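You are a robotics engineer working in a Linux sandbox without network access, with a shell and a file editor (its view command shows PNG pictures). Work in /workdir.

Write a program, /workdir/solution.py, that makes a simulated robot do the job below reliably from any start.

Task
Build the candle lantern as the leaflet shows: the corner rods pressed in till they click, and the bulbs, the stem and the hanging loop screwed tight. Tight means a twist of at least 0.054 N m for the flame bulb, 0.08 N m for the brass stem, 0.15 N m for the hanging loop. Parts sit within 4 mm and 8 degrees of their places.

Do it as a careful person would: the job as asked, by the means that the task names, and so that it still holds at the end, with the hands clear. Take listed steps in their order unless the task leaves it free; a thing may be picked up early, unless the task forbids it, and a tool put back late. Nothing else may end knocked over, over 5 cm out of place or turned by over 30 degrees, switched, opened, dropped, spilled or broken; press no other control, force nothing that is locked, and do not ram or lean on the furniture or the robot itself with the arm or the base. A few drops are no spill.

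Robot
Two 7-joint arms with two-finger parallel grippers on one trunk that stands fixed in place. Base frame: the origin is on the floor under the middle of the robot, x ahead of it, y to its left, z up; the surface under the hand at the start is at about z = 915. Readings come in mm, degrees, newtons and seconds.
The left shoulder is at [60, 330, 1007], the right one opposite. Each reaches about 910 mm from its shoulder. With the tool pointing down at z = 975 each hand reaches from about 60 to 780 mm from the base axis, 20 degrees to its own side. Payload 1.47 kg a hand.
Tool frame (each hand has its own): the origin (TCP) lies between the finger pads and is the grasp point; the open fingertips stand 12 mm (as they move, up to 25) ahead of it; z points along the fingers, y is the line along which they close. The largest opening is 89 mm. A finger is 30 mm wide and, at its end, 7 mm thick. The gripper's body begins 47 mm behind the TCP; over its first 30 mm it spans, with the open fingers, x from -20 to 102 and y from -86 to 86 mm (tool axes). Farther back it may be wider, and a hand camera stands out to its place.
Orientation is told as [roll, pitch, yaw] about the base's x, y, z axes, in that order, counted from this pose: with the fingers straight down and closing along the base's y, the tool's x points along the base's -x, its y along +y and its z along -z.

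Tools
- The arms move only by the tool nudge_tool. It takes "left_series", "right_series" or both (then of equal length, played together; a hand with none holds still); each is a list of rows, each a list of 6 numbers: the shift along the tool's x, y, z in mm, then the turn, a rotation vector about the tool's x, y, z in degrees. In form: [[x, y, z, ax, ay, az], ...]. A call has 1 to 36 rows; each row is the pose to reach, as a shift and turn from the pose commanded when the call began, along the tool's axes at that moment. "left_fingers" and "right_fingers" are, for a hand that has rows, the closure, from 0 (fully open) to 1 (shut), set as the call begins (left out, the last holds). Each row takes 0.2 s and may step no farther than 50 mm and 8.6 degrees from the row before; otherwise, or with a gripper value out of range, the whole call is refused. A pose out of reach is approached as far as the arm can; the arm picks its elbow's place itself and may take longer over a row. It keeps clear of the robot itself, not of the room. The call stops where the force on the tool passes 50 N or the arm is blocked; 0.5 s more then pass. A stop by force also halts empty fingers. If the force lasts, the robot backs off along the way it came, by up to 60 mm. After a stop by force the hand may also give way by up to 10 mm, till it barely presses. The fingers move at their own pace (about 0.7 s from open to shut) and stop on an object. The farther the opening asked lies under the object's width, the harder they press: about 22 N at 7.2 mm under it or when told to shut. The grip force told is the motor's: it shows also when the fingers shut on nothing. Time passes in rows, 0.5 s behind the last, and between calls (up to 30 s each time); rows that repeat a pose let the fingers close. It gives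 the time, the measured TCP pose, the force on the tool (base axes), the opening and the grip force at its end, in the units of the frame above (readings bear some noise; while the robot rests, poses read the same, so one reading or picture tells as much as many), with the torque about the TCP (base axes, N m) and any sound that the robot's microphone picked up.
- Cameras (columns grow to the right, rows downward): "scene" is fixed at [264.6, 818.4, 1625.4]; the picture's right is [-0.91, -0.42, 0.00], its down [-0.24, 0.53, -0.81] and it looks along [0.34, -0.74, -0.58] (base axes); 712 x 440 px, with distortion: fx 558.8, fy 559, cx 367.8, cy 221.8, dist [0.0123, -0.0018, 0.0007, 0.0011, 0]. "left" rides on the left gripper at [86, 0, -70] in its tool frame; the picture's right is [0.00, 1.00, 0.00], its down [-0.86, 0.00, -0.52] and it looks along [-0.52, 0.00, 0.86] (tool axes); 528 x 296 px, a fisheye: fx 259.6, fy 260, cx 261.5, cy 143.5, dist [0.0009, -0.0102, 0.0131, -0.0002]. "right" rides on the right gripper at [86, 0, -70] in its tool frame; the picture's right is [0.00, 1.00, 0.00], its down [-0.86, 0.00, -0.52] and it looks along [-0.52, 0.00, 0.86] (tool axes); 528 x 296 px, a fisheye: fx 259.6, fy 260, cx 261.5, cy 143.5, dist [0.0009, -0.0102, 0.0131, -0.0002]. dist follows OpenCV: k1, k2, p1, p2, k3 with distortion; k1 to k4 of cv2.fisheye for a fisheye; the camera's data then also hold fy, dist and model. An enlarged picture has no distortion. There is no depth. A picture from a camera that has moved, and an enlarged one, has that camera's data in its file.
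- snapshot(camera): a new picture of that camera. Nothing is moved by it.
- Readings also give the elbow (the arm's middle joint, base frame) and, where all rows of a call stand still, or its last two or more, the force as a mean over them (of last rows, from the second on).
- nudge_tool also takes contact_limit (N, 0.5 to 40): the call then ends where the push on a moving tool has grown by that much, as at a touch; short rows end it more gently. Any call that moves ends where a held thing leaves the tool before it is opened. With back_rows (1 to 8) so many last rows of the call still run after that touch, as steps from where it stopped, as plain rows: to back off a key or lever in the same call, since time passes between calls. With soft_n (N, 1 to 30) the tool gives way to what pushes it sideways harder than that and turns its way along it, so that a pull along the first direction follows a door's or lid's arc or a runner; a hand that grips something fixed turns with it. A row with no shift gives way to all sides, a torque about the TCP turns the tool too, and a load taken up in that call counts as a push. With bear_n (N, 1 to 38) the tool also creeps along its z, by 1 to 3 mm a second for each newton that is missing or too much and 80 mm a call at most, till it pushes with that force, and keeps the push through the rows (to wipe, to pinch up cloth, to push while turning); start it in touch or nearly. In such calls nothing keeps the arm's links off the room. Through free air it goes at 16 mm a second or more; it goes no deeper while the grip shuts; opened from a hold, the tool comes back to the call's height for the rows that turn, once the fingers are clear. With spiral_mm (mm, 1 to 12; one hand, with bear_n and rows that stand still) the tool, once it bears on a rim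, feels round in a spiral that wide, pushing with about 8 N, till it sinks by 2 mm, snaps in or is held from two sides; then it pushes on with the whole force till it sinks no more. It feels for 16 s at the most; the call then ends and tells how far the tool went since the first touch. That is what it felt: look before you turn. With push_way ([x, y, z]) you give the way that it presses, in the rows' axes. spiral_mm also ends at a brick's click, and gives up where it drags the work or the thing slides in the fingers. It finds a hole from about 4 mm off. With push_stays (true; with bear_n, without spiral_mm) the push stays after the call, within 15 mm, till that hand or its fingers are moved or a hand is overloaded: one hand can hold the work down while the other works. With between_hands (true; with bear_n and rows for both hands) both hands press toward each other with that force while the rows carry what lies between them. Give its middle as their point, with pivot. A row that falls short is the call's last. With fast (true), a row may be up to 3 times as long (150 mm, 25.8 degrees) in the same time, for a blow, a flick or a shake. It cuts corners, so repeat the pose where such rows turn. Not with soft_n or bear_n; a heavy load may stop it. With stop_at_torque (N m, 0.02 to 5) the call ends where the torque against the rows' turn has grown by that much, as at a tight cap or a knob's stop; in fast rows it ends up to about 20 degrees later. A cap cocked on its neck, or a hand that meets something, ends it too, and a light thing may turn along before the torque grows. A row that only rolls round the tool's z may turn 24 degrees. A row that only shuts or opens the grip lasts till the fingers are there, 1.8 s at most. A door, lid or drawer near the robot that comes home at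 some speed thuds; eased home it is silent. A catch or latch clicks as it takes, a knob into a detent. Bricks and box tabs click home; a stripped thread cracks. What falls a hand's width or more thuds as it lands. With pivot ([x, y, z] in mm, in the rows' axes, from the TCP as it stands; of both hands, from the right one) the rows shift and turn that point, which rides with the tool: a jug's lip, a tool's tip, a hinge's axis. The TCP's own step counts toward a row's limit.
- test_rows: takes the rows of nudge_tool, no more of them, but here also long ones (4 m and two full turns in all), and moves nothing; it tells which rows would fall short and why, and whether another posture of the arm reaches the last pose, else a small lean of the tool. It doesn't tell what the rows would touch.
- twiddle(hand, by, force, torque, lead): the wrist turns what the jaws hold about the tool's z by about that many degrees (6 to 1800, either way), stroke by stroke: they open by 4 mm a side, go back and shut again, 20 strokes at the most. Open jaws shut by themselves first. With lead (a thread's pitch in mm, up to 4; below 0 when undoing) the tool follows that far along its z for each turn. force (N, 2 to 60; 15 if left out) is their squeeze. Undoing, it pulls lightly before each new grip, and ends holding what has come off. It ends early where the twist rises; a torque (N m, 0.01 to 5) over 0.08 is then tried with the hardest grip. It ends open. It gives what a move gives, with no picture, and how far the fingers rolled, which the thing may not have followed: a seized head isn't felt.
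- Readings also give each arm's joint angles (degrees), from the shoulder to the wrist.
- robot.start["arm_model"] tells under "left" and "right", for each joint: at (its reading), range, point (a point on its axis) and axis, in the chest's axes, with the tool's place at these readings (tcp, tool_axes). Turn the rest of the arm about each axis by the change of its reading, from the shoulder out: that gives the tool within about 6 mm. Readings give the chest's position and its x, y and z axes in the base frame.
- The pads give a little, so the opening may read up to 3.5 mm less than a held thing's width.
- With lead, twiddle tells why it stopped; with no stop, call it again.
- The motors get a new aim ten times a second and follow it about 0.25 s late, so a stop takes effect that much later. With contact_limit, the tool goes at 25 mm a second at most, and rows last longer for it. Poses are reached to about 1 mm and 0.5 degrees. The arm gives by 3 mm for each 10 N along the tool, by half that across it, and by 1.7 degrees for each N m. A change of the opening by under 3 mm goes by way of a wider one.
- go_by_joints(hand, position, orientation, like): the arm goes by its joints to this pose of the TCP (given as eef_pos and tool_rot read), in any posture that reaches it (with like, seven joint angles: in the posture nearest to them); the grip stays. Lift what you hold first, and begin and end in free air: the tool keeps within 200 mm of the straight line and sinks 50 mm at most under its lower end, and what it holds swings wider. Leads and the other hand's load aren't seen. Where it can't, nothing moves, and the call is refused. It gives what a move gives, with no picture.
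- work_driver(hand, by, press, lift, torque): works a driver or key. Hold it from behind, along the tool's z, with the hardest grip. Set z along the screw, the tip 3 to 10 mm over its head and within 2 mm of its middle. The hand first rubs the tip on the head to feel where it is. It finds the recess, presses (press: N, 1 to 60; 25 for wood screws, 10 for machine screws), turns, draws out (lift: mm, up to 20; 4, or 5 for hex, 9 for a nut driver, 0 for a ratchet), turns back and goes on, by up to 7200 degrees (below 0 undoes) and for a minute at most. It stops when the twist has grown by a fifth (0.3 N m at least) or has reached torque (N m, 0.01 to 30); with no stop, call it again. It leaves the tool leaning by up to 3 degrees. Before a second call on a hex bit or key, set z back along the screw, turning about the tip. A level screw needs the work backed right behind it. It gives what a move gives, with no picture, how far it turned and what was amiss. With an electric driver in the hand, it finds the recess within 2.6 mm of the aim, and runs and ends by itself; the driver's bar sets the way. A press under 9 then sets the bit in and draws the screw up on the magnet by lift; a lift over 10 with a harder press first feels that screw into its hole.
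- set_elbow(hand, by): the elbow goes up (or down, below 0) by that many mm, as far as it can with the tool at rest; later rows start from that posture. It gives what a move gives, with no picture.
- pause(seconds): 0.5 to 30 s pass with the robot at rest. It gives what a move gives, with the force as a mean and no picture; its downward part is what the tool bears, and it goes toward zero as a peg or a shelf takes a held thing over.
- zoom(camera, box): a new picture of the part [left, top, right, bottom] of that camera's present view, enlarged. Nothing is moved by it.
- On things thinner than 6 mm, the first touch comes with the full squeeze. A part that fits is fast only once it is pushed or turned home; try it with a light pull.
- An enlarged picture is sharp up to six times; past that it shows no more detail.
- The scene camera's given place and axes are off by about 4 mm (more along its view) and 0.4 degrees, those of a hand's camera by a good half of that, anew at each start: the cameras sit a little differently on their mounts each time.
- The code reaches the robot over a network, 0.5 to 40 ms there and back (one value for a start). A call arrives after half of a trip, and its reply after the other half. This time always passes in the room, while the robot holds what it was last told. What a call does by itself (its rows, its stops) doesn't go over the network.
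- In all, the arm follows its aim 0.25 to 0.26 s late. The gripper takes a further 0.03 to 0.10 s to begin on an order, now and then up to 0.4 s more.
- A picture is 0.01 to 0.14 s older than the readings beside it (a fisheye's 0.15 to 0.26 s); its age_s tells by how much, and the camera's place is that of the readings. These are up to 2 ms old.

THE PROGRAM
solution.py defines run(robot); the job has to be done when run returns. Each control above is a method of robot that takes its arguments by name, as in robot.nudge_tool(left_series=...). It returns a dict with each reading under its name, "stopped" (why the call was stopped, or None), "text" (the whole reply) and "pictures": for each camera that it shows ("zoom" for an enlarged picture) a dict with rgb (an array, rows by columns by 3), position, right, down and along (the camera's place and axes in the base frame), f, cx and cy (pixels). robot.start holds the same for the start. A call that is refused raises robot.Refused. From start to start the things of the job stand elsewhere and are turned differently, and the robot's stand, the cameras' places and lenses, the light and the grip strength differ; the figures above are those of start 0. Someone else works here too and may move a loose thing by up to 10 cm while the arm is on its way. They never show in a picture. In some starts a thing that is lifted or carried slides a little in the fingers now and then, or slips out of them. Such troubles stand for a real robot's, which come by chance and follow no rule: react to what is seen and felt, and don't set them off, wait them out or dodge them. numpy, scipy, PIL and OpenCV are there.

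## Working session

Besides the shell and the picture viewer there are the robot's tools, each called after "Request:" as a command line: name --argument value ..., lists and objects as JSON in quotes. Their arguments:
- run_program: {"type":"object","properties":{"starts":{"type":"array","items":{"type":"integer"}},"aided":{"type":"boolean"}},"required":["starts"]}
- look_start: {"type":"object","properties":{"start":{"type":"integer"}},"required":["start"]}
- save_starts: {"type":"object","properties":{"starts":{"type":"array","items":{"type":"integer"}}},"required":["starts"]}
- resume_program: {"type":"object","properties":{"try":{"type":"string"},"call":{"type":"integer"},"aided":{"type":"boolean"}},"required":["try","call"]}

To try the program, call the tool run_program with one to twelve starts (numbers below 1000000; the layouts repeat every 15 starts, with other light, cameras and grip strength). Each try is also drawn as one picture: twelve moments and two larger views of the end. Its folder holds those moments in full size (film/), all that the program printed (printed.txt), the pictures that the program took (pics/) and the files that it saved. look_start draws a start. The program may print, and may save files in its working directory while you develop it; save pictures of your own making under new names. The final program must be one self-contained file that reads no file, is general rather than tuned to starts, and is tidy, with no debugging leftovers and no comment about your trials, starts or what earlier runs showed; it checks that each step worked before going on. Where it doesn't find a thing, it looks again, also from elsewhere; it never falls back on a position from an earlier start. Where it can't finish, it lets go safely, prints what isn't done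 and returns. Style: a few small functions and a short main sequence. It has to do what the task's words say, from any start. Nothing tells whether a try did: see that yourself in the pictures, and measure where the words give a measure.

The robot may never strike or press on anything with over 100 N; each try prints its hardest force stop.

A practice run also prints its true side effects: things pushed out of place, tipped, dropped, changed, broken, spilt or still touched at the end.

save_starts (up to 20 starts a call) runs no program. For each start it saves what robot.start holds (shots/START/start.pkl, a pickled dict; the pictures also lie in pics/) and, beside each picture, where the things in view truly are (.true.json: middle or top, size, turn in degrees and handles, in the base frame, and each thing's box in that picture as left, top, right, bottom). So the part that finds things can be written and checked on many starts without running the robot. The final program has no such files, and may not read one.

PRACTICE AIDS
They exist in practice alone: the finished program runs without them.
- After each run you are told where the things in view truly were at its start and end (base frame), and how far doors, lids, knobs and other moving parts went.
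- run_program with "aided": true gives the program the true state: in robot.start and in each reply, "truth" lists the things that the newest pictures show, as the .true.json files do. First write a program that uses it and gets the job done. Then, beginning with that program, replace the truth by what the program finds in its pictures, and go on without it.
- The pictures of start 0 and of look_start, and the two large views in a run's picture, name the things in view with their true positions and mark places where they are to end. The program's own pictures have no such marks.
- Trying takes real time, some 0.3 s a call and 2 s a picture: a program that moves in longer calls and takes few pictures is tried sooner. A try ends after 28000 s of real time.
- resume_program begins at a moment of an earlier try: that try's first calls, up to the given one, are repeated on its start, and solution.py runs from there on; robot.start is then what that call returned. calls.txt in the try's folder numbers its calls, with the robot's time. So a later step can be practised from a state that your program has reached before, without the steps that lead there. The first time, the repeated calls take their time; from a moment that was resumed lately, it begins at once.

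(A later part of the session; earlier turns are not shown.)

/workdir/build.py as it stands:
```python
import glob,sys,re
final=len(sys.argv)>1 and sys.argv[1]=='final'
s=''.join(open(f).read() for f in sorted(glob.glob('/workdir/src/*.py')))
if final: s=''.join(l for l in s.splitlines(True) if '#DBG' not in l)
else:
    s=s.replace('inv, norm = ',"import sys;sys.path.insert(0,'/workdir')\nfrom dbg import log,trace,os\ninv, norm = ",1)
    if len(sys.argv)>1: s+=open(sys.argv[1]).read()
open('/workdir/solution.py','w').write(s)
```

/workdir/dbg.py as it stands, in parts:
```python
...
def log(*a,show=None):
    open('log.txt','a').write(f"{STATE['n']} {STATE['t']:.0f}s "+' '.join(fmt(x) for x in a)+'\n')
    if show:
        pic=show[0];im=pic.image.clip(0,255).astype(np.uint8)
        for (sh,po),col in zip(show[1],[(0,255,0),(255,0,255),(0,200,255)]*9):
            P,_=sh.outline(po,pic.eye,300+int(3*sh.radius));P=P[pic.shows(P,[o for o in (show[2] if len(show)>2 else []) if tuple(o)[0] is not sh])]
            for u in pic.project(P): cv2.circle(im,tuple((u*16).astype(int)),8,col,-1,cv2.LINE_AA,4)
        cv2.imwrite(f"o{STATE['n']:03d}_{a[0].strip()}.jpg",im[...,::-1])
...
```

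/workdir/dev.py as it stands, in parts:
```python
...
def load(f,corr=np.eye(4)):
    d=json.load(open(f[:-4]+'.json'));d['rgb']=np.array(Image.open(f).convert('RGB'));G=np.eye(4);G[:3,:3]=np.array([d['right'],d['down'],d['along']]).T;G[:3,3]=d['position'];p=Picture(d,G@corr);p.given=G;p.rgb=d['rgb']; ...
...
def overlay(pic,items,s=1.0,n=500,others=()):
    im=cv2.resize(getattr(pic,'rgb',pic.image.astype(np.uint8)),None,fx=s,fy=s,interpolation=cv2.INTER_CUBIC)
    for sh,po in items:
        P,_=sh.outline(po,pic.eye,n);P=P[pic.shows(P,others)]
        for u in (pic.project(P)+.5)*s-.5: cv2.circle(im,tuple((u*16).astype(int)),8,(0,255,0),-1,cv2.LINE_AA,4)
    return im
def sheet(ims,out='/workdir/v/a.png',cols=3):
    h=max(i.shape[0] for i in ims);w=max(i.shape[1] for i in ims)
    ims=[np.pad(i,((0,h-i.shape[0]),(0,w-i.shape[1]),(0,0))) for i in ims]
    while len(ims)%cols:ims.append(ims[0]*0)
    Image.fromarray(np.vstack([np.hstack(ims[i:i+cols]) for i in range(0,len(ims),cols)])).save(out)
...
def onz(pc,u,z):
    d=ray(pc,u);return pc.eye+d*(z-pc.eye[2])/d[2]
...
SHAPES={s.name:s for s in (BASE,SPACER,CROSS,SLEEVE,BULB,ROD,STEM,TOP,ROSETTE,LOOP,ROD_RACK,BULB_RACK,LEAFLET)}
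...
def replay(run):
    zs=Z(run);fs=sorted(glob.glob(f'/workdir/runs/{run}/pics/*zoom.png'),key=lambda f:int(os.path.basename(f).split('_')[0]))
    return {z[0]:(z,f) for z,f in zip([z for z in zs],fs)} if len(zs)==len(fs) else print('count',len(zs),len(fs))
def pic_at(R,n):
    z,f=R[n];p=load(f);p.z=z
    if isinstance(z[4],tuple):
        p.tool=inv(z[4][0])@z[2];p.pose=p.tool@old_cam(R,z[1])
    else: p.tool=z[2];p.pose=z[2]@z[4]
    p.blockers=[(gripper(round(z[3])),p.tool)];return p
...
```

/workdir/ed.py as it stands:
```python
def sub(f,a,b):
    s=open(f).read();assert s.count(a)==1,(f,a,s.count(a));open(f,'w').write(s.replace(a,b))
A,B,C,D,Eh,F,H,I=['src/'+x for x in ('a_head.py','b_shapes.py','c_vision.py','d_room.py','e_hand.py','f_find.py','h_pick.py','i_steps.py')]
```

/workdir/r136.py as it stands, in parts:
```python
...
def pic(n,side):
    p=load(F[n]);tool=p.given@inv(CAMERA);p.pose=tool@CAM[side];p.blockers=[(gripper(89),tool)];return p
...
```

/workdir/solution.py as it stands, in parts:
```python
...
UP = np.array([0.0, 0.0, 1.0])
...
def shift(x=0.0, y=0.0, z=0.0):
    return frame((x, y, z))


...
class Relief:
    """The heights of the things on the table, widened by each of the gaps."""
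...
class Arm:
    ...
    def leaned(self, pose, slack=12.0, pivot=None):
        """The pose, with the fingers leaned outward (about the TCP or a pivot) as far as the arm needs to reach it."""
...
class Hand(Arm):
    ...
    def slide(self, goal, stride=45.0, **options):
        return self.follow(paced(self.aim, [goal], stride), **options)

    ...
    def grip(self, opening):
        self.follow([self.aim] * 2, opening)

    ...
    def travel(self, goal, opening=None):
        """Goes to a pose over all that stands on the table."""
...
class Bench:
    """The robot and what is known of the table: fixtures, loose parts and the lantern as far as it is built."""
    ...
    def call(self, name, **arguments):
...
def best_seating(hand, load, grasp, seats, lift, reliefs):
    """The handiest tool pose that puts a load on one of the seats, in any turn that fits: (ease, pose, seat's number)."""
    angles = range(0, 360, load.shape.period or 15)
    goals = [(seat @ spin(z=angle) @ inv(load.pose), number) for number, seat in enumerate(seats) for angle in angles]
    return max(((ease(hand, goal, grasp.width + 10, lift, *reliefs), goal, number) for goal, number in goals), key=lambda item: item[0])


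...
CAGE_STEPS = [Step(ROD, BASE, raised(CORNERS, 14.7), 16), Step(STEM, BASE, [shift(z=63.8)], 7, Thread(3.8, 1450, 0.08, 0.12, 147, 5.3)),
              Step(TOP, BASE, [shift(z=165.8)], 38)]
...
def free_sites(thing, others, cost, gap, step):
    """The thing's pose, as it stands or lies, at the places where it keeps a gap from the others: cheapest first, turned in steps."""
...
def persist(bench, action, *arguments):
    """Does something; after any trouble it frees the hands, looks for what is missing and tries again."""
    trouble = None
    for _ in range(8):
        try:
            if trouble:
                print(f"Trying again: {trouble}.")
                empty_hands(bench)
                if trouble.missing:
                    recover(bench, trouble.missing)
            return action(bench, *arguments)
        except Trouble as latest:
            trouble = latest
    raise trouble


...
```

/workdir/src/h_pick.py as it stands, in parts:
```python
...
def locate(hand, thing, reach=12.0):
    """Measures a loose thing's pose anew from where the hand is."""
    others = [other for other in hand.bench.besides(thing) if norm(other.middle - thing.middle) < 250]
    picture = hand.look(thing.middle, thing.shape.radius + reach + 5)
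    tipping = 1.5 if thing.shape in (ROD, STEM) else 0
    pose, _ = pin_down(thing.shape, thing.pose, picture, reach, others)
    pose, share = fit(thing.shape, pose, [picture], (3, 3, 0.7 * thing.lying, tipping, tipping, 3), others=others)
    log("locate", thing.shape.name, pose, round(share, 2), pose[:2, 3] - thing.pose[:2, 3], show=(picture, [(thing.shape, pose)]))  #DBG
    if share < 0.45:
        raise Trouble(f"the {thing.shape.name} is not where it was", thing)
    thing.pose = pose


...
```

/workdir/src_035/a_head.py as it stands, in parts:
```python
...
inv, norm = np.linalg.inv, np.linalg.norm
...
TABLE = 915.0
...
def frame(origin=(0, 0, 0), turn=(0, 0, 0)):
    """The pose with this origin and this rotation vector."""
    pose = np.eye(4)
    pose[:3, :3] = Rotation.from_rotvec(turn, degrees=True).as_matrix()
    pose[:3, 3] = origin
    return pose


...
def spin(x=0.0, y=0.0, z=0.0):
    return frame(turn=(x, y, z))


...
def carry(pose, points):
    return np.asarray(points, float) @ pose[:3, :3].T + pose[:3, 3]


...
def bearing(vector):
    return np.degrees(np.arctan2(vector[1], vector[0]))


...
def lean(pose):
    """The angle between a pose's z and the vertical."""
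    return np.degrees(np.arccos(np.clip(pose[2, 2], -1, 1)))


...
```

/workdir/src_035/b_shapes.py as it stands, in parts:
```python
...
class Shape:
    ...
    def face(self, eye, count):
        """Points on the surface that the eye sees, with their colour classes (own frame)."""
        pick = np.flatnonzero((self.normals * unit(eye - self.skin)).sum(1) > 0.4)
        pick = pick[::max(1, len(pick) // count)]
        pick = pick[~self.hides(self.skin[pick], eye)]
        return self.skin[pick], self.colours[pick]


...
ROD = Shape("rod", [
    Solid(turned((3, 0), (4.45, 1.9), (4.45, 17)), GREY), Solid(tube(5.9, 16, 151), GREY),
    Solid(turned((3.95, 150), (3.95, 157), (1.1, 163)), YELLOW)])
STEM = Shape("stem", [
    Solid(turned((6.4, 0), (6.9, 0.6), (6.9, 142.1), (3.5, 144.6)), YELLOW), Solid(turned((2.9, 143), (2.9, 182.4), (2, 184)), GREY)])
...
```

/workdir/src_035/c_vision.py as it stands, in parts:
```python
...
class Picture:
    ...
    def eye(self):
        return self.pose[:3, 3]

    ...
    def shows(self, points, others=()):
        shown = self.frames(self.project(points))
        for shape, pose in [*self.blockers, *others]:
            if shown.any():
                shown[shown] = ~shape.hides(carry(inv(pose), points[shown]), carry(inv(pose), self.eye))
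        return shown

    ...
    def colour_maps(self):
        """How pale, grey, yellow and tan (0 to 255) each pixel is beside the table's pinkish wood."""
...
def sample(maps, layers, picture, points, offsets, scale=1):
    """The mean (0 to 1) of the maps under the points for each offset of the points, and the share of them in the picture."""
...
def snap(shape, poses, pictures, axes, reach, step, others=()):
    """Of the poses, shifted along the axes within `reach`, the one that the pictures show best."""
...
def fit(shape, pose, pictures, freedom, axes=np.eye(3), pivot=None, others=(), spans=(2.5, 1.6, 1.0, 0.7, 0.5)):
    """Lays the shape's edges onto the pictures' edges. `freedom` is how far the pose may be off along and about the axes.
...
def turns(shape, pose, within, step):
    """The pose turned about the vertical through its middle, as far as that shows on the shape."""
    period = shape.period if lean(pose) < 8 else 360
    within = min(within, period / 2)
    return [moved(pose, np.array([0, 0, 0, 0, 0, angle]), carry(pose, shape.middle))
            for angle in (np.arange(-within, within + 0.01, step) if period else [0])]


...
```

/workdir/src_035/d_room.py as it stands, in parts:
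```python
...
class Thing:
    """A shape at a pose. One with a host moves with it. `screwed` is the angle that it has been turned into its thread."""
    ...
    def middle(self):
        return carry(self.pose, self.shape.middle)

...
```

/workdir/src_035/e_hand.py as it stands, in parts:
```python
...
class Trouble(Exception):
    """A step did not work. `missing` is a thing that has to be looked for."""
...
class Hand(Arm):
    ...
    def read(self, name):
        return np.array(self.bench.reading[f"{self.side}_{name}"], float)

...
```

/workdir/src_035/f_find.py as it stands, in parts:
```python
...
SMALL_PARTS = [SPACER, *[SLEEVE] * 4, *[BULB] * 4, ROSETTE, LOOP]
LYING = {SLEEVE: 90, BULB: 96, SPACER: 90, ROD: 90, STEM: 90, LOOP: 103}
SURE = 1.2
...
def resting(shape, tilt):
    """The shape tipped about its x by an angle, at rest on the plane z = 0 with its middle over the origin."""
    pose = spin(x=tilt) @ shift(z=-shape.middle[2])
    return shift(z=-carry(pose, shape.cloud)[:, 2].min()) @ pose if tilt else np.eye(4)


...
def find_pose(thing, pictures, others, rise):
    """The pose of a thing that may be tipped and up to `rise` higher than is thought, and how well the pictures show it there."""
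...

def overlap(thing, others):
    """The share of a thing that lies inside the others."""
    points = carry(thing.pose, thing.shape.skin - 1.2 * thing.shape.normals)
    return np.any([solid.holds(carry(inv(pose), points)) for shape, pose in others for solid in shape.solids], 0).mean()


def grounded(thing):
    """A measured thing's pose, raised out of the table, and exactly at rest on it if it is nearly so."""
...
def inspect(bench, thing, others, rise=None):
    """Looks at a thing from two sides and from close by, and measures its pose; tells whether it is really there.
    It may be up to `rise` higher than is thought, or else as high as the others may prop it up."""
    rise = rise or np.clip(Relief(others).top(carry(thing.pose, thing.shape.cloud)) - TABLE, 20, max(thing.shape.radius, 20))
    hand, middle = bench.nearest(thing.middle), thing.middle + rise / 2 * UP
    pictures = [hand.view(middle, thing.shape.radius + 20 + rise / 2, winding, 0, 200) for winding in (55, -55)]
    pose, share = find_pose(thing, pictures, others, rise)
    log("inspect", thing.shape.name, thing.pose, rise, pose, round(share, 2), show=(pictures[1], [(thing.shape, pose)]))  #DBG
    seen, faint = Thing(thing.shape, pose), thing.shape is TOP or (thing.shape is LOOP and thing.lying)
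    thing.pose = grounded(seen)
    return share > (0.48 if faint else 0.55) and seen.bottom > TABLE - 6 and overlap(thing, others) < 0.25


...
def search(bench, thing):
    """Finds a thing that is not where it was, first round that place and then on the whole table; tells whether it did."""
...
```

View /workdir/v/a.png

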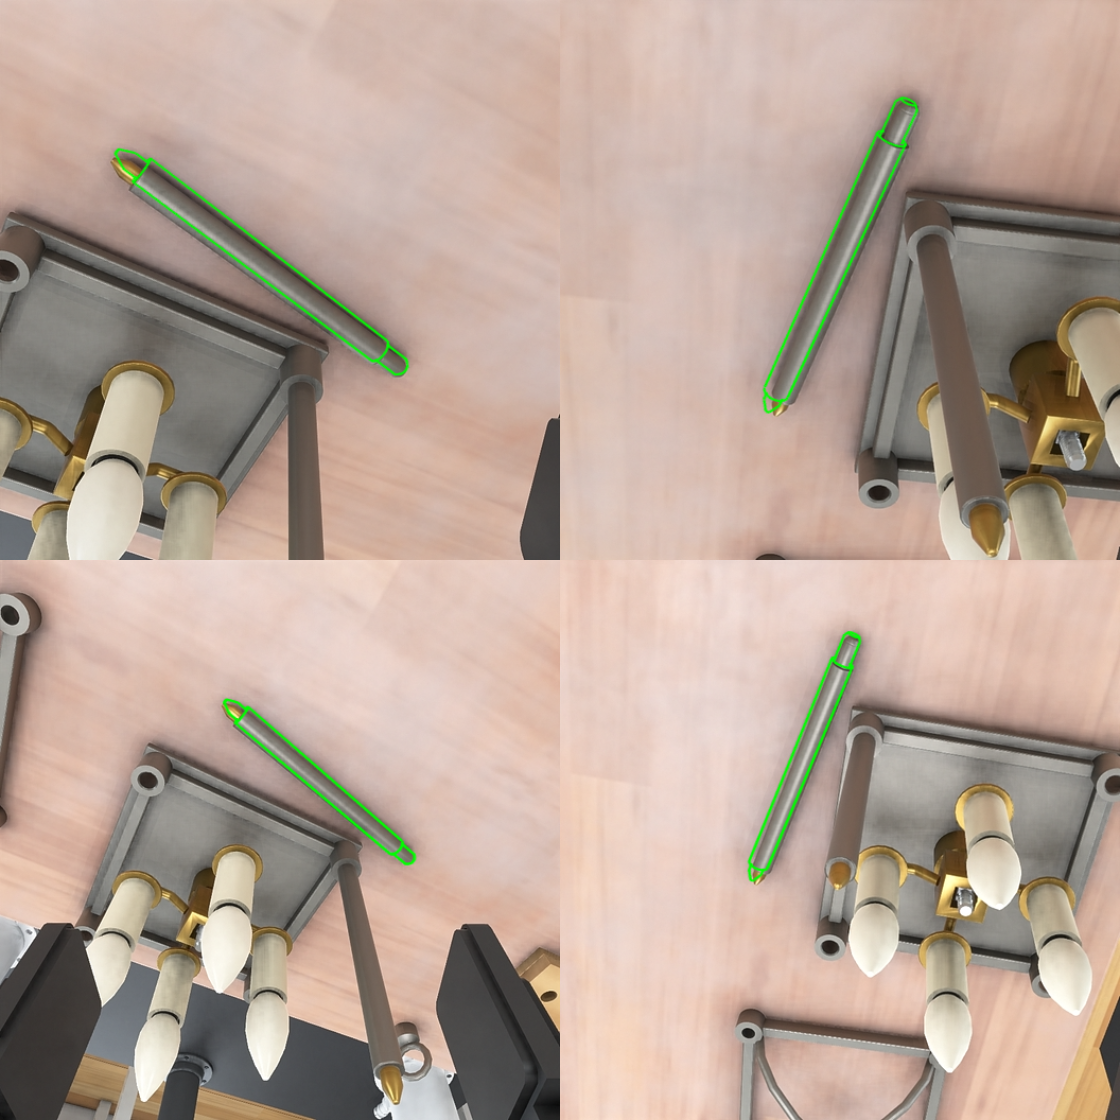

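```bash
cd /workdir; python3 - <<'E'
from ed import *
sub(F,'''def overlap(thing, others):''','''def tint(shape, pose, pictures, others):
    """How well the pictures show the least clear of a shape's colours about where the pose puts it. A hidden one counts as faint."""
    offsets, shares = 2.0 * np.array(list(itertools.product((-2, -1, 0, 1, 2), (-2, -1, 0, 1, 2), (0,)))), {}
    for picture in pictures:
        points, colours = shape.face(carry(inv(pose), picture.eye), 400)
        points = carry(pose, points)
        for colour in set(shape.colours):
            if (part := (colours == colour) & picture.shows(points, others)).sum() > 2:
                shares.setdefault(colour, []).append(sample(picture.colour_maps(), colours[part], picture, points[part], offsets)[0].max())
    return min(np.mean(shares.get(colour, 0.3)) for colour in set(shape.colours))


def find_lying_stick(thing, pictures, others, rise):
    """The pose of a lying rod or stem, and how well the pictures show it there. Its edges blur into its shadow on the table,
    so its colours have to confirm it; they also tell its ends apart."""
    shape = thing.shape
    pose, share = find_pose(thing, pictures, others, rise)
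    if share < 0.6 or Thing(shape, pose).bottom < TABLE - 3:
        pose = snap(shape, turns(shape, grounded(thing), 6, 1), pictures, np.eye(3)[:2], 12, 1, others)
        pose, share = fit(shape, pose, pictures, (3, 3, 0, 0, 0, 2), others=others, spans=(1.6, 1.0, 0.7, 0.5))
    ends = [(tint(shape, way, pictures, others), way) for way in (pose, pose @ frame(2 * shape.middle, (180, 0, 0)))]
    clearness, pose = max(ends, key=lambda item: item[0])
    return pose, min(3.3 * share * clearness, 2 * share)


def overlap(thing, others):''')
sub(F,'''    pose, share = find_pose(thing, pictures, others, rise)
    log("inspect"''','''    pose, share = (find_lying_stick if thing.lying and thing.shape in STICKS else find_pose)(thing, pictures, others, rise)
    log("inspect"''')
sub(F,'''LYING = {''','''STICKS = (ROD, STEM)
LYING = {''')
sub(H,'''    if share < 0.45:
        raise Trouble(f"the {thing.shape.name} is not where it was", thing)''','''    if share < (0.3 if thing.lying and thing.shape in STICKS else 0.45):
        raise Trouble(f"the {thing.shape.name} is not where it was", thing)''')
for f in (H,I):
    s=open(f).read();open(f,'w').write(s.replace('in (ROD, STEM)','in STICKS'))
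E
cat > r4.py <<'E'
from r136 import *
import dbg
def report(tag,t,P,others,truth=''):
    t0=time.time();pose,share=find_lying_stick(t,P,others,20);s=Thing(t.shape,pose)
    print(tag,t.shape.name,s.middle.round(),'dir',round(bearing(pose[:3,2])),'l',round(lean(pose)),'share',round(float(share),2),'tint',[round(float(tint(t.shape,w,P,others)),2) for w in (pose,pose@frame(2*t.shape.middle,(180,0,0)))],'ov',round(overlap(Thing(t.shape,grounded(s)),others),2),truth,flush=True)
    return cv2.resize(overlay(P[1],[(t.shape,pose)]),(260,260))
ims=[]
if sys.argv[1]=='a':
  for ns,c,hd in (((413,417),(490,105),-103),((421,425),(494,118),-103),((429,433),(490,105),77),((445,449),(391,59),-7),((445,449),(411,58),-9),((413,417),(466,136),90)):
    ims.append(report(ns,Thing(ROD,frame((*c,TABLE),(0,0,hd+90))@resting(ROD,90)),[pic(n,'left') for n in ns],others))
else:
  for f in sorted(glob.glob('runs/0(29|30)*/log.txt')+glob.glob('runs/029_*/log.txt')+glob.glob('runs/030_*/log.txt')):
    L=[l for l in open(f) if re.search(r'inspect (rod|stem) <.*? l(8|9|10)\d\.',l)]
    if not L: continue
    run=f.split('/')[1];R=replay(run);ks=sorted(R)
    for l in L[::2 if len(L)>8 else 1]:
        n=int(l.split()[0]);i=ks.index(n);P=[pic_at(R,k) for k in ks[i-1:i+1]];z=P[1].z;sh=SHAPES[l.split()[3]]
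        x,y,_,yaw=map(float,re.search(r'<(.*?),(.*?),(.*?) y(.*?) l',l).groups())
        pose=frame((x,y,TABLE+sh.high[0]),(0,0,yaw))@spin(y=90)
        if abs(np.sin(np.radians(yaw)))<2:
            SH={v.name:v for v in globals().values() if isinstance(v,Shape)};O=[Thing(SH[a],p) for a,p in z[7]]
            mid=P[0].eye+P[0].pose[:3,2]*(TABLE+15-P[0].eye[2])/P[0].pose[2,2]
            pose=min((frame((x,y,TABLE+sh.high[0]),(0,0,yaw+k))@spin(y=90) for k in (0,90,180,270)),key=lambda p:norm(Thing(sh,p).middle-onz(P[0],np.array(P[0].image.shape[1::-1])/2,TABLE+15)))
            O=[o for o in O if not(o.shape is sh and (o.lying or o.pose[2,3]>TABLE+25))]
            tr=[(np.round(t['centre']).tolist(),round(t['tilt'])) for t in z[5] or [] if sh.name in t['name'] and t['tilt']>40]
            im=report(f'{run} {n} old {l.split()[-1]}',Thing(sh,pose),P,O,tr);cv2.putText(im,f'{run[-2:]} {n}',(4,18),0,.6,(255,0,0),2);ims.append(im)
sheet(ims,f'v/{sys.argv[1]}.png',6)
E
(timeout 200 python3 r4.py a > m1.txt 2>&1 &); timeout 200 python3 r4.py b; cat m1.txt; grep -E "plan (rod|stem) .* -?(40|50|60) <" runs/029_*/log.txt runs/030_*/log.txt | cut -c1-130
```

```text
030_start53 378 old 1 rod [ 584. -113.  932.] dir -92 l 91 share 0.97 tint [0.3, 0.3] ov 1.0 []
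030_start53 396 old 0.95 rod [587. -44. 921.] dir -92 l 90 share 0.82 tint [0.3, 0.3] ov 1.0 []
030_start53 422 old 0.81 rod [584. -81. 946.] dir -92 l 92 share 0.75 tint [0.3, 0.3] ov 0.97 []
030_start53 462 old 0.92 rod [ 573. -133.  921.] dir -90 l 90 share 0.37 tint [0.3, 0.1] ov 0.07 []
030_start53 524 old 0.78 rod [582. -36. 923.] dir -92 l 89 share 0.78 tint [0.3, 0.3] ov 0.52 []
030_start53 593 old 0.69 rod [518.  24. 920.] dir -153 l 89 share 1.37 tint [1.0, 0.0] ov 0.0 []
030_start53 621 old 0.71 rod [519.  24. 920.] dir -153 l 90 share 1.4 tint [1.0, 0.0] ov 0.0 []
030_start53 649 old 0.71 rod [527.  28. 919.] dir -153 l 90 share 1.42 tint [0.75, 0.0] ov 0.0 []
030_start53 667 old 0.77 rod [584. -61. 927.] dir -92 l 90 share 0.98 tint [0.3, 0.3] ov 0.84 []
030_start54 488 old 0.46 stem [ 437. -320.  922.] dir 91 l 90 share 0.1 tint [0.15, 0.13] ov 0.71 []
030_start58 504 old 0.68 rod [413.  32. 919.] dir 87 l 91 share 0.65 tint [0.3, 0.0] ov 0.34 []
030_start58 543 old 0.76 rod [414.  39. 919.] dir 87 l 90 share 0.75 tint [0.3, 0.3] ov 0.36 []
030_start58 572 old 0.31 rod [460. 124. 921.] dir 159 l 90 share 0.25 tint [0.3, 0.3] ov 0.34 []
030_start58 657 old 0.54 rod [ 597. -217.  921.] dir -90 l 90 share 0.13 tint [0.08, 0.05] ov 0.0 []
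030_start58 667 old 0.22 rod [ 264. -438.  921.] dir 179 l 90 share 0.24 tint [0.3, 0.0] ov 0.0 []
030_start58 717 old 0.4 rod [424. 141. 921.] dir 172 l 90 share 0.35 tint [0.3, 0.0] ov 0.41 []
030_start58 789 old 0.47 rod [356. 210. 921.] dir 84 l 90 share 0.44 tint [0.3, 0.0] ov 0.45 []
030_start59 336 old 0.62 rod [ 548. -105.  921.] dir -162 l 90 share 0.95 tint [0.83, 0.33] ov 0.0 []
(413, 417) rod [493. 105. 921.] dir 77 l 90 share 0.91 tint [0.75, 0.0] ov 0.0 
(421, 425) rod [493. 106. 921.] dir 77 l 90 share 0.9 tint [0.75, 0.0] ov 0.0 
(429, 433) rod [489. 101. 921.] dir 76 l 90 share 1.05 tint [0.75, 0.0] ov 0.0 
(445, 449) rod [393.  64. 922.] dir 180 l 89 share 0.72 tint [0.3, 0.0] ov 0.44 
(445, 449) rod [408.  64. 921.] dir 177 l 90 share 0.39 tint [0.3, 0.0] ov 0.41 
(413, 417) rod [460. 141. 919.] dir 90 l 90 share 0.8 tint [0.3, 0.3] ov 0.64 
runs/030_start53/log.txt:685 1501s plan rod 22.7 left 178.6 -40 <594.4,62.9,5.9 y-68.4 l89.9>
runs/030_start59/log.txt:337 757s plan rod 23.9 right -172.6 -40 <625.4,-81.2,5.8 y108.2 l89.9>
```

View /workdir/v/b.png

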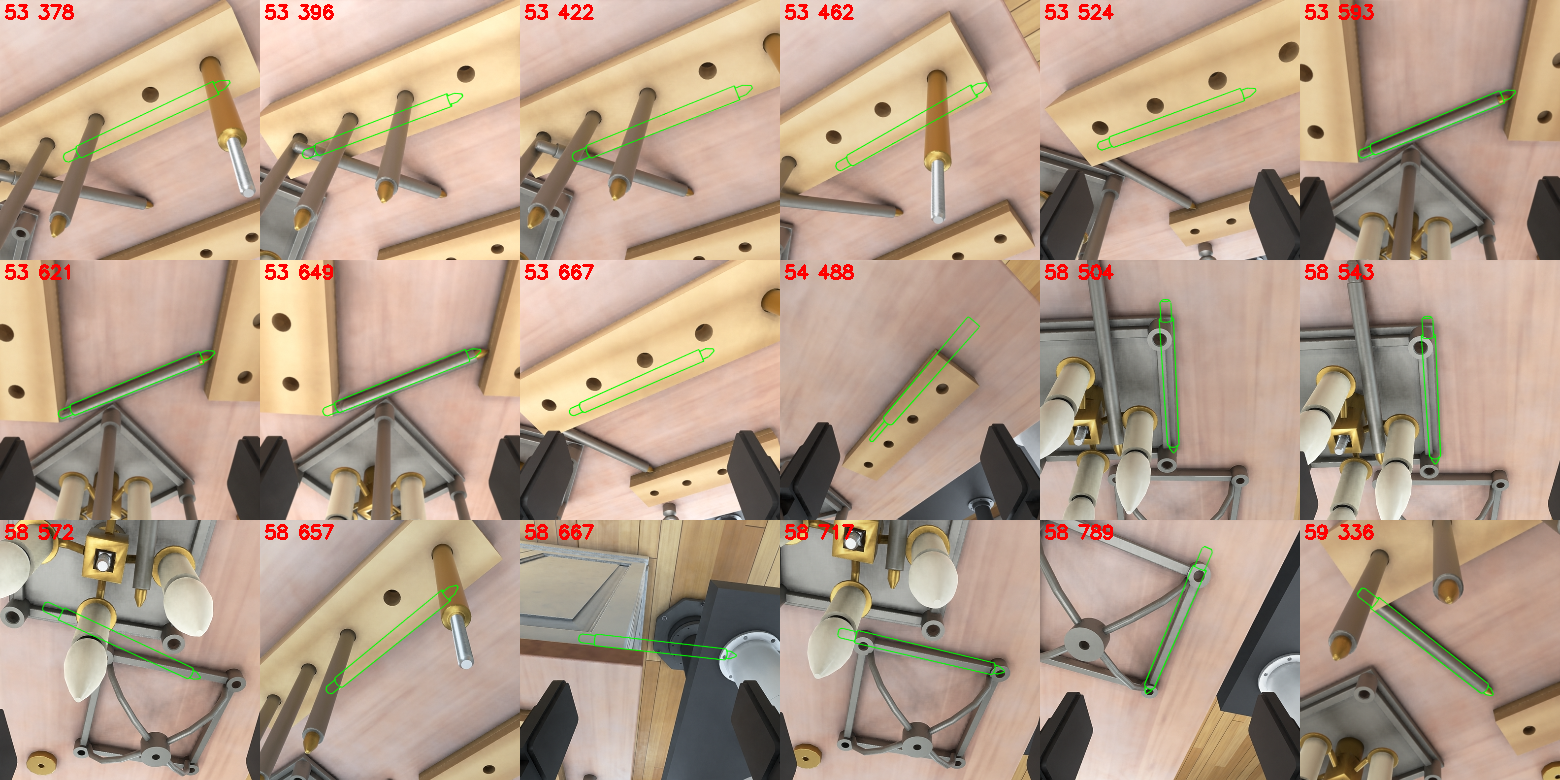

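```bash
cd /workdir; cat > exp/stick.py <<'E'


TODO=[]
_line_up=line_up
def line_up(hand,host,seats,entry,hover):
    if hand.load.shape in TODO:
        shape=hand.load.shape;TODO.remove(shape);b=hand.bench;c=b.lantern[0].middle;rel=Relief(b.things);best=None
        for site in itertools.islice(free_sites(Thing(shape,frame((500,0,TABLE))@resting(shape,90)),b.things,lambda p:abs(norm((p-c)[:2])-135)+.3*max(norm((p-hand.shoulder)[:2])-520,0),22,30),60):
            axis=np.cross(UP,site[:3,2]);foot=np.r_[site[:2,3],TABLE+6]
            e,g,_=best_seating(hand,hand.load,hand.grasp,[frame(foot,35*axis)],45,[rel])
            if best is None or e>best[0]: best=e,g
            if e>15: break
        hand.travel(hand.leaned(shift(z=45)@best[1],4));hand.slide(best[1],15)
        load,hand.load=hand.load,None;hand.grip(40);b.call('pause',seconds=2)
        log('TESTDROP',shape.name,best[0],hand.pose@load.pose);hand.load=load;hand.grip(0)
    return _line_up(hand,host,seats,entry,hover)
def run(robot):
    bench=Bench(robot);seed=int(abs(robot.start['left_eef_pos'][0])*10)
    try:
        persist(bench,take_stock);persist(bench,place_base)
        TODO.extend([ROD,STEM]);persist(bench,advance,CAGE_STEPS[0]);persist(bench,add_part,CAGE_STEPS[1]);print('done')
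    except Trouble as trouble: print('gave up',trouble)
    persist(bench,retire)
E
sed -i 's/for _ in range(8):\n        try/XX/' /dev/null; python3 build.py exp/stick.py; python3 - <<'E'
s=open('/workdir/solution.py').read();a='''    for _ in range(8):
        try:''';assert s.count(a)==1
open('/workdir/solution.py','w').write(s.replace(a,a.replace('8','3')))
E
python3 -c "import solution"
```

```text
sed: couldn't edit /dev/null: not a regular file
```

Request:
run_program --starts '[136,137,139,140]' --aided true

```text
start 136: the program ran to its end; ended at 406 s after 252 calls; force stops 0; side effects: none; picture: runs/036_start136/film.png
truly, at the start (base frame, mm): lantern base middle [616.0, 57.0, 951.0], turned 82.0 degrees; brass spacer middle [494.0, 198.0, 926.0], turned 133.0 degrees; candle arm cross middle [662.0, 321.0, 945.0], turned -59.0 degrees; candle sleeve middle [391.0, 33.0, 937.0], turned -101.0 degrees; candle sleeve middle [471.0, -57.0, 937.0], turned 62.0 degrees; candle sleeve middle [487.0, -128.0, 937.0], turned 65.0 degrees; candle sleeve middle [581.0, -360.0, 937.0], turned -158.0 degrees; arched top frame middle [433.0, 357.0, 945.0], turned 3.0 degrees; brass rosette middle [480.0, 30.0, 919.0], turned 2.0 degrees; flame bulb middle [390.0, -67.0, 944.0], turned 160.0 degrees; corner rod middle [697.0, -124.0, 1004.0], turned 178.0 degrees; flame bulb middle [338.0, -276.0, 944.0], turned -55.0 degrees; corner rod middle [696.0, -173.0, 1004.0], turned 178.0 degrees; flame bulb middle [507.0, -263.0, 944.0], turned -76.0 degrees; corner rod middle [695.0, -223.0, 1004.0], turned 178.0 degrees; flame bulb middle [489.0, -325.0, 944.0], turned -93.0 degrees
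truly, at the end (base frame, mm): lantern base middle [391.0, 135.0, 951.0], turned 180.0 degrees; brass spacer middle [494.0, 198.0, 926.0], turned 133.0 degrees; candle arm cross middle [662.0, 321.0, 945.0], turned -59.0 degrees; candle sleeve middle [391.0, 33.0, 937.0], turned -101.0 degrees; candle sleeve middle [471.0, -57.0, 937.0], turned 62.0 degrees; candle sleeve middle [487.0, -128.0, 937.0], turned 65.0 degrees; candle sleeve middle [581.0, -360.0, 937.0], turned -158.0 degrees; arched top frame middle [433.0, 357.0, 945.0], turned 3.0 degrees; brass rosette middle [480.0, 30.0, 919.0], turned 2.0 degrees; flame bulb middle [349.0, -135.0, 944.0], turned 70.0 degrees; corner rod middle [697.0, -123.0, 1004.0], turned 178.0 degrees; flame bulb middle [338.0, -276.0, 944.0], turned -55.0 degrees; corner rod middle [696.0, -173.0, 1004.0], turned 178.0 degrees; flame bulb middle [507.0, -263.0, 944.0], turned -76.0 degrees; corner rod middle [457.0, 201.0, 1012.0], turned -114.0 degrees; flame bulb middle [489.0, -325.0, 944.0], turned -93.0 degrees
Trying again: the rod slipped out of the fingers.
The rod is in its place.
Trying again: the stem slipped out of the fingers.
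done

start 137: the program ran to its end; ended at 227 s after 148 calls; force stops 0; side effects: none; picture: runs/036_start137/film.png
truly, at the start (base frame, mm): lantern base middle [519.0, 130.0, 951.0], turned -144.0 degrees; brass spacer middle [744.0, 132.0, 926.0], turned 3.0 degrees; candle arm cross middle [663.0, 366.0, 945.0], turned 106.0 degrees; candle sleeve middle [758.0, -232.0, 937.0], turned -38.0 degrees; candle sleeve middle [667.0, 16.0, 937.0], turned 95.0 degrees; candle sleeve middle [770.0, -67.0, 937.0], turned -154.0 degrees; candle sleeve middle [355.0, -178.0, 937.0], turned -127.0 degrees; arched top frame middle [464.0, 378.0, 945.0], turned -74.0 degrees; brass rosette middle [686.0, 168.0, 919.0], turned -82.0 degrees; flame bulb middle [369.0, 7.0, 944.0], turned -75.0 degrees; corner rod middle [646.0, -83.0, 1004.0], turned 168.0 degrees; flame bulb middle [326.0, 167.0, 944.0], turned 143.0 degrees; corner rod middle [635.0, -132.0, 1004.0], turned 168.0 degrees; flame bulb middle [330.0, -93.0, 944.0], turned -63.0 degrees; corner rod middle [625.0, -181.0, 1004.0], turned 168.0 degrees; flame bulb middle [502.0, -170.0, 944.0], turned 97.0 degrees
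truly, at the end (base frame, mm): lantern base middle [519.0, 130.0, 951.0], turned -144.0 degrees; brass spacer middle [744.0, 132.0, 926.0], turned 3.0 degrees; candle arm cross middle [663.0, 366.0, 945.0], turned 106.0 degrees; candle sleeve middle [758.0, -232.0, 937.0], turned -38.0 degrees; candle sleeve middle [667.0, 16.0, 937.0], turned 95.0 degrees; candle sleeve middle [770.0, -67.0, 937.0], turned -154.0 degrees; candle sleeve middle [355.0, -178.0, 937.0], turned -127.0 degrees; arched top frame middle [464.0, 378.0, 945.0], turned -74.0 degrees; brass rosette middle [686.0, 168.0, 919.0], turned -82.0 degrees; flame bulb middle [369.0, 7.0, 944.0], turned -75.0 degrees; corner rod middle [646.0, -83.0, 1004.0], turned 168.0 degrees; flame bulb middle [326.0, 167.0, 944.0], turned 143.0 degrees; corner rod middle [635.0, -132.0, 1004.0], turned 168.0 degrees; flame bulb middle [330.0, -93.0, 944.0], turned -63.0 degrees; corner rod middle [505.0, 38.0, 1012.0], turned 153.0 degrees; flame bulb middle [502.0, -170.0, 944.0], turned 97.0 degrees
The rod is in its place.
done

start 139: the program ran to its end; ended at 414 s after 259 calls; force stops 0; side effects: none; picture: runs/036_start139/film.png
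truly, at the start (base frame, mm): lantern base middle [522.0, 114.0, 951.0], turned 168.0 degrees; brass spacer middle [604.0, 253.0, 926.0], turned -86.0 degrees; candle arm cross middle [614.0, 398.0, 945.0], turned -88.0 degrees; candle sleeve middle [482.0, 259.0, 937.0], turned -160.0 degrees; candle sleeve middle [346.0, -26.0, 937.0], turned -31.0 degrees; candle sleeve middle [371.0, 95.0, 937.0], turned -177.0 degrees; candle sleeve middle [755.0, -180.0, 937.0], turned -163.0 degrees; arched top frame middle [420.0, 412.0, 945.0], turned -140.0 degrees; brass rosette middle [332.0, 218.0, 919.0], turned 140.0 degrees; flame bulb middle [713.0, 78.0, 944.0], turned -175.0 degrees; corner rod middle [631.0, -52.0, 1004.0], turned 180.0 degrees; flame bulb middle [305.0, 97.0, 944.0], turned 147.0 degrees; corner rod middle [630.0, -102.0, 1004.0], turned 180.0 degrees; flame bulb middle [324.0, -113.0, 944.0], turned 94.0 degrees; corner rod middle [630.0, -152.0, 1004.0], turned 180.0 degrees; flame bulb middle [529.0, -104.0, 944.0], turned 23.0 degrees
truly, at the end (base frame, mm): lantern base middle [522.0, 114.0, 951.0], turned 168.0 degrees; brass spacer middle [604.0, 253.0, 926.0], turned -86.0 degrees; candle arm cross middle [614.0, 398.0, 945.0], turned -88.0 degrees; candle sleeve middle [482.0, 259.0, 937.0], turned -160.0 degrees; candle sleeve middle [346.0, -26.0, 937.0], turned -31.0 degrees; candle sleeve middle [371.0, 95.0, 937.0], turned -177.0 degrees; candle sleeve middle [755.0, -180.0, 937.0], turned -163.0 degrees; arched top frame middle [420.0, 412.0, 945.0], turned -140.0 degrees; brass rosette middle [332.0, 218.0, 919.0], turned 140.0 degrees; flame bulb middle [713.0, 78.0, 944.0], turned -175.0 degrees; corner rod middle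 [631.0, -52.0, 1004.0], turned 180.0 degrees; flame bulb middle [305.0, 97.0, 944.0], turned 147.0 degrees; corner rod middle [630.0, -102.0, 1004.0], turned 180.0 degrees; flame bulb middle [324.0, -113.0, 944.0], turned 94.0 degrees; corner rod middle [630.0, -152.0, 1004.0], turned 180.0 degrees; flame bulb middle [529.0, -104.0, 944.0], turned 23.0 degrees
Trying again: the rod slipped out of the fingers.
The rod is in its place.
Trying again: the stem slipped out of the fingers.
done

start 140: the program ran to its end; ended at 591 s after 350 calls; force stops 0; side effects: none; picture: runs/036_start140/film.png
truly, at the start (base frame, mm): lantern base middle [530.0, 119.0, 951.0], turned -89.0 degrees; brass spacer middle [669.0, 151.0, 926.0], turned 139.0 degrees; candle arm cross middle [670.0, 373.0, 945.0], turned 10.0 degrees; candle sleeve middle [390.0, -265.0, 937.0], turned -44.0 degrees; candle sleeve middle [482.0, -118.0, 937.0], turned 132.0 degrees; candle sleeve middle [704.0, 42.0, 937.0], turned 100.0 degrees; candle sleeve middle [328.0, -197.0, 937.0], turned -96.0 degrees; arched top frame middle [501.0, 368.0, 945.0], turned 93.0 degrees; brass rosette middle [362.0, 188.0, 919.0], turned 143.0 degrees; flame bulb middle [385.0, 251.0, 944.0], turned -154.0 degrees; corner rod middle [599.0, -36.0, 1004.0], turned -171.0 degrees; flame bulb middle [532.0, -224.0, 944.0], turned -25.0 degrees; corner rod middle [607.0, -85.0, 1004.0], turned -171.0 degrees; flame bulb middle [418.0, 14.0, 944.0], turned -64.0 degrees; corner rod middle [615.0, -135.0, 1004.0], turned -171.0 degrees; flame bulb middle [328.0, -6.0, 944.0], turned -101.0 degrees
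truly, at the end (base frame, mm): lantern base middle [529.0, 119.0, 951.0], turned -89.0 degrees; brass spacer middle [669.0, 151.0, 926.0], turned 139.0 degrees; candle arm cross middle [670.0, 373.0, 945.0], turned 10.0 degrees; candle sleeve middle [390.0, -265.0, 937.0], turned -44.0 degrees; candle sleeve middle [490.0, -181.0, 937.0], turned 102.0 degrees; candle sleeve middle [704.0, 42.0, 937.0], turned 100.0 degrees; candle sleeve middle [328.0, -197.0, 937.0], turned -96.0 degrees; arched top frame middle [501.0, 368.0, 945.0], turned 93.0 degrees; brass rosette middle [362.0, 188.0, 919.0], turned 143.0 degrees; flame bulb middle [385.0, 251.0, 944.0], turned -154.0 degrees; corner rod middle [599.0, -36.0, 1004.0], turned -171.0 degrees; flame bulb middle [532.0, -224.0, 944.0], turned -25.0 degrees; corner rod middle [607.0, -85.0, 1004.0], turned -171.0 degrees; flame bulb middle [418.0, 14.0, 944.0], turned -64.0 degrees; corner rod middle [615.0, -135.0, 1004.0], turned -171.0 degrees; flame bulb middle [328.0, -6.0, 944.0], turned -101.0 degrees
Trying again: the rod slipped out of the fingers.
Trying again: no hand can take the rod to its place.
The rod is in its place.
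done
```

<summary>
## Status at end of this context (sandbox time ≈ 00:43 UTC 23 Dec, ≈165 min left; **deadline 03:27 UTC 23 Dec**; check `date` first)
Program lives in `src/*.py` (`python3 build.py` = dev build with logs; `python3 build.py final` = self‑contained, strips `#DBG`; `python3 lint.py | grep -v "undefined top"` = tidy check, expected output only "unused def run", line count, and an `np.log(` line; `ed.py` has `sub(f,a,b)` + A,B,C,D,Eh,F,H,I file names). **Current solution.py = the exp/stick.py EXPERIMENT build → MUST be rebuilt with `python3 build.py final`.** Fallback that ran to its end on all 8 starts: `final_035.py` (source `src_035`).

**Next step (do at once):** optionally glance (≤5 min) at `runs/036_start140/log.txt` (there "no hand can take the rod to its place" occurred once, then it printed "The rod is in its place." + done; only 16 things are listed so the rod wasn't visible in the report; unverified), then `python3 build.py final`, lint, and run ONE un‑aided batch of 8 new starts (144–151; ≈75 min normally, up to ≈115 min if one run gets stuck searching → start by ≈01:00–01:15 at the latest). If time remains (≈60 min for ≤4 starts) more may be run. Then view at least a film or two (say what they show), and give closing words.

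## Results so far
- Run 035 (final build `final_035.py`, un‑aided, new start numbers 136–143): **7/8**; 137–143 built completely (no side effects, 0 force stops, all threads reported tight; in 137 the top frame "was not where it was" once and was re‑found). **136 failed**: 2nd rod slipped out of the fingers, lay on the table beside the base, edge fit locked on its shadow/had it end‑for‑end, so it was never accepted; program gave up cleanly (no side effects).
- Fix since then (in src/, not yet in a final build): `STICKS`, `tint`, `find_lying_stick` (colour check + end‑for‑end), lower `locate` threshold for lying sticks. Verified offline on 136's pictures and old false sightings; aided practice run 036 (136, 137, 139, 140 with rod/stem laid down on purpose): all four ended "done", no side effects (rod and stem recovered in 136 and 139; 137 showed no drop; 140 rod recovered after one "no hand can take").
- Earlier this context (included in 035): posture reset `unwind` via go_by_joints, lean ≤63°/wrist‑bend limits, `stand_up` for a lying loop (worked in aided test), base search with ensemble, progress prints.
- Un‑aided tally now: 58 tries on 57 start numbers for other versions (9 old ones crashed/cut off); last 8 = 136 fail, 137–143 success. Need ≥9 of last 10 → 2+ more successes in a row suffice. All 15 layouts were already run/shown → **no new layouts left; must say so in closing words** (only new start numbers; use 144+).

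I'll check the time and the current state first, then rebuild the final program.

```bash
cd /workdir && ls && wc -l src/*.py && tail -n 40 runs/036_start140/log.txt
```

```text
__pycache__
bt.py
build.py
bulbs.pkl
bulbs.py
cA.npy
cB.npy
calA.npy
calB.npy
dbg.py
dev.py
ed.py
exp
fin.py
fin2.py
fin3.py
final_035.py
fk.py
fp.py
fs.py
gs.py
jb.py
jd.py
jj.py
js.py
lay.py
layouts.pkl
lint.py
loads.py
loads2.py
local.py
local2.py
lt.py
lv.py
lv2.py
m1.txt
m2.py
m2.txt
m3.py
m3.txt
m4.py
meas.py
ml.pkl
ml.py
mock.py
mock2.py
mock3.py
mont.py
off.py
p66.py
pb.py
pics
pk.py
r136.py
r2.py
r3.py
r4.py
runs
shots
sol_mock.py
solution.py
src
src_020
src_024
src_026
src_028
src_029
src_030
src_031
src_033
src_034
src_035
src_old
start0
sv.py
t.py
tb.py
truth.py
tune.py
v
x1.py
xb.py
xl.py
zst.py
   64 src/a_head.py
  159 src/b_shapes.py
  226 src/c_vision.py
  203 src/d_room.py
  195 src/e_hand.py
  234 src/f_find.py
  297 src/h_pick.py
  415 src/i_steps.py
 1793 total
127 212s inspect rod <589.9,-171.8,7.8 y-171.0 l90.0> 38 <590.9,-172.8,5.9 y-171.0 l90.0> 0
135 226s inspect rod <602.0,-238.1,5.8 y-170.9 l90.0> 38 <572.7,-71.8,13.0 y-168.1 l79.4> 0.68
143 241s inspect rod <592.9,-210.8,10.2 y-172.1 l90.0> 38 <598.0,-203.5,26.5 y-170.7 l90.3> 0.99
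151 255s inspect rod <606.3,-127.5,0.0 y-2.4 l0.0> 81.9 <615.5,-134.9,7.9 y-3.2 l0.1> 0.87
159 277s inspect rod <478.4,-94.9,0.0 y-1.9 l0.0> 20 <474.6,-128.1,-4.0 y10.3 l24.3> 0.32
170 299s inspect rod <530.4,56.3,0.0 y-1.7 l0.0> 20 <541.4,45.0,-16.4 y-14.5 l10.2> 0.3
182 321s inspect rod <489.1,-99.8,0.0 y-0.5 l0.0> 35.9 <474.4,-124.7,6.1 y3.8 l24.4> 0.46
243 405s seen [[1.27 516 -442 0] [1.04 503 -388 0] [1.2 504 -398 0] [0.98 287 -452 0] [1.29 573 -95 90] [1.22 577 -123 90] [1.2 582 -160 90] [1.22 587 -188 90]]
251 436s inspect rod <584.1,-175.5,1.4 y-171.9 l90.0> 38 <586.7,-181.9,12.3 y-171.4 l88.3> 0.8
252 441s room rod -1 225.4
252 441s plan rod -1 None 0 0 None
252 441s TROUBLE no hand can take the rod to its place
267 471s seen [[0.52 621 -41 0] [0.85 614 -143 0] [0.61 462 -33 0] [0.57 583 -167 0] [1.32 473 -59 90] [1.27 476 -64 90] [1.26 469 -50 90] [1.02 588 -182 90]]
275 485s inspect rod <507.2,-132.7,-0.7 y-155.1 l90.0> 44 <443.3,9.9,5.9 y-155.0 l90.0> 0.95
275 485s plan sleeve 28.9 right 30 0 <482.6,-117.7,0.0 y0.7 l0.0>
278 498s locate sleeve <481.7,-117.8,0.0 y1.6 l0.0> 0.92 [-0.91 -0.17]
281 502s  at grasp -1.1 [-0.7 0 -0.3]
283 504s took sleeve right 0 o 21.5 g 23.8 [-0.7 -0.4 44.8]
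288 511s set down sleeve <490.7,-181.5,0.2 y-29.3 l0.0> [-0.4 -0.1 0.6]
291 514s locate sleeve <490.8,-181.6,0.0 y-30.4 l0.0> 0.95 [0.77 -1.59]
291 514s room rod 20.9 191.9
291 514s plan rod 20.9 right 90 -50 <443.3,9.9,5.9 y25.0 l90.0>
295 521s locate rod <439.8,12.7,7.0 y25.0 l90.1> 0.87 [-3.46 2.81]
299 525s  at grasp -0.5 [-0.1 1.1 -0.4]
302 528s took rod right -50 o 12 g 23.5 [72.4 0.74 93.1]
309 535s load rod [1.16 0.05 0.54 -0.28 0.51 0] 0.87 <464.5,49.8,52.3 y46.1 l0.8>
309 535s host base <528.9,119.6,0.0 y0.9 l0.0> 0.63 [-0.44 1.22 -0.02] local [0.02 -0.01] 0.51
311 538s  down [0.26 -0.42 0.75] [-2.7 -2.4 0.7]
314 540s check rod [-0.72 1.12 0.55 -0.31 -0.31 0.18] 0.92
314 540s room stem 26.8 373
314 540s plan stem 26.8 right 0 12 <631.4,-233.5,7.5 y9.3 l0.0>
318 548s locate stem <631.6,-233.4,7.5 y10.2 l0.0> 0.82 [0.18 0.09]
321 553s  at grasp -0.7 [0.1 -0.9 0.4]
324 556s took stem right 12 o 14.4 g 21.6 [-33.3 0.24 143.1]
330 567s TESTDROP stem 19.7 <456.8,13.8,8.5 y42.2 l35.1>
336 574s load stem [3.44 0 -2.24 0.35 0.62 -0.03] 0.92 <538.8,130.7,123.5 y46.0 l6.5>
336 574s host base <530.1,119.6,0.0 y0.4 l0.0> 0.79 [1.22 0.06 -0.47] local [-0.16 -0.47] 0.84
340 579s  gauge 1.06 [0.3 -0.5 0]
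343 582s  down [-0.13 -0.67 0.07] [-0.1 -0.6 0.1]
346 584s check stem [-0.54 -0.57 -0.5 0.02 0.04 -0.07] 0.86
```

```bash
cd /workdir && cp -r src src_037 && python3 build.py final && python3 lint.py | grep -v "undefined top"; wc solution.py; cp solution.py final_037.py; diff final_035.py final_037.py
```

```text
unused def run
1765 lines; longest 160
['            red, green, blue = np.log(cv2.GaussianBlur(self.image, (0, 0), 1) + 10).transpose(2, 0, 1)']
 1765 11328 89994 solution.py
854a855
> STICKS = (ROD, STEM)
933a935,959
> def tint(shape, pose, pictures, others):
>     """How well the pictures show the least clear of a shape's colours about where the pose puts it. A hidden one counts as faint."""
>     offsets, shares = 2.0 * np.array(list(itertools.product((-2, -1, 0, 1, 2), (-2, -1, 0, 1, 2), (0,)))), {}
>     for picture in pictures:
>         points, colours = shape.face(carry(inv(pose), picture.eye), 400)
>         points = carry(pose, points)
>         for colour in set(shape.colours):
>             if (part := (colours == colour) & picture.shows(points, others)).sum() > 2:
>                 shares.setdefault(colour, []).append(sample(picture.colour_maps(), colours[part], picture, points[part], offsets)[0].max())
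>     return min(np.mean(shares.get(colour, 0.3)) for colour in set(shape.colours))
> 
> 
> def find_lying_stick(thing, pictures, others, rise):
>     """The pose of a lying rod or stem, and how well the pictures show it there. Its edges blur into its shadow on the table,
>     so its colours have to confirm it; they also tell its ends apart."""
>     shape = thing.shape
>     pose, share = find_pose(thing, pictures, others, rise)
>     if share < 0.6 or Thing(shape, pose).bottom < TABLE - 3:
>         pose = snap(shape, turns(shape, grounded(thing), 6, 1), pictures, np.eye(3)[:2], 12, 1, others)
>         pose, share = fit(shape, pose, pictures, (3, 3, 0, 0, 0, 2), others=others, spans=(1.6, 1.0, 0.7, 0.5))
>     ends = [(tint(shape, way, pictures, others), way) for way in (pose, pose @ frame(2 * shape.middle, (180, 0, 0)))]
>     clearness, pose = max(ends, key=lambda item: item[0])
>     return pose, min(3.3 * share * clearness, 2 * share)
> 
> 
955c981
<     pose, share = find_pose(thing, pictures, others, rise)
---
>     pose, share = (find_lying_stick if thing.lying and thing.shape in STICKS else find_pose)(thing, pictures, others, rise)
1141c1167
<     tipping = 1.5 if thing.shape in (ROD, STEM) else 0
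---
>     tipping = 1.5 if thing.shape in STICKS else 0
1144c1170
<     if share < 0.45:
---
>     if share < (0.3 if thing.lying and thing.shape in STICKS else 0.45):
1247c1273
<     if shape in (ROD, STEM):
---
>     if shape in STICKS:
1249c1275
<     measure_load(hand, pictures if shape in (ROD, STEM) else pictures[:1])
---
>     measure_load(hand, pictures if shape in STICKS else pictures[:1])
1315c1341
<     if thing.shape in (ROD, STEM) and lean(sites[0]) < 8:
---
>     if thing.shape in STICKS and lean(sites[0]) < 8:
1546c1572
<     gaps = {other: Relief([other]).gap(cloud) for other in bench.loose if other is not thing and other.shape not in (ROD, STEM)}
---
>     gaps = {other: Relief([other]).gap(cloud) for other in bench.loose if other is not thing and other.shape not in STICKS}
```

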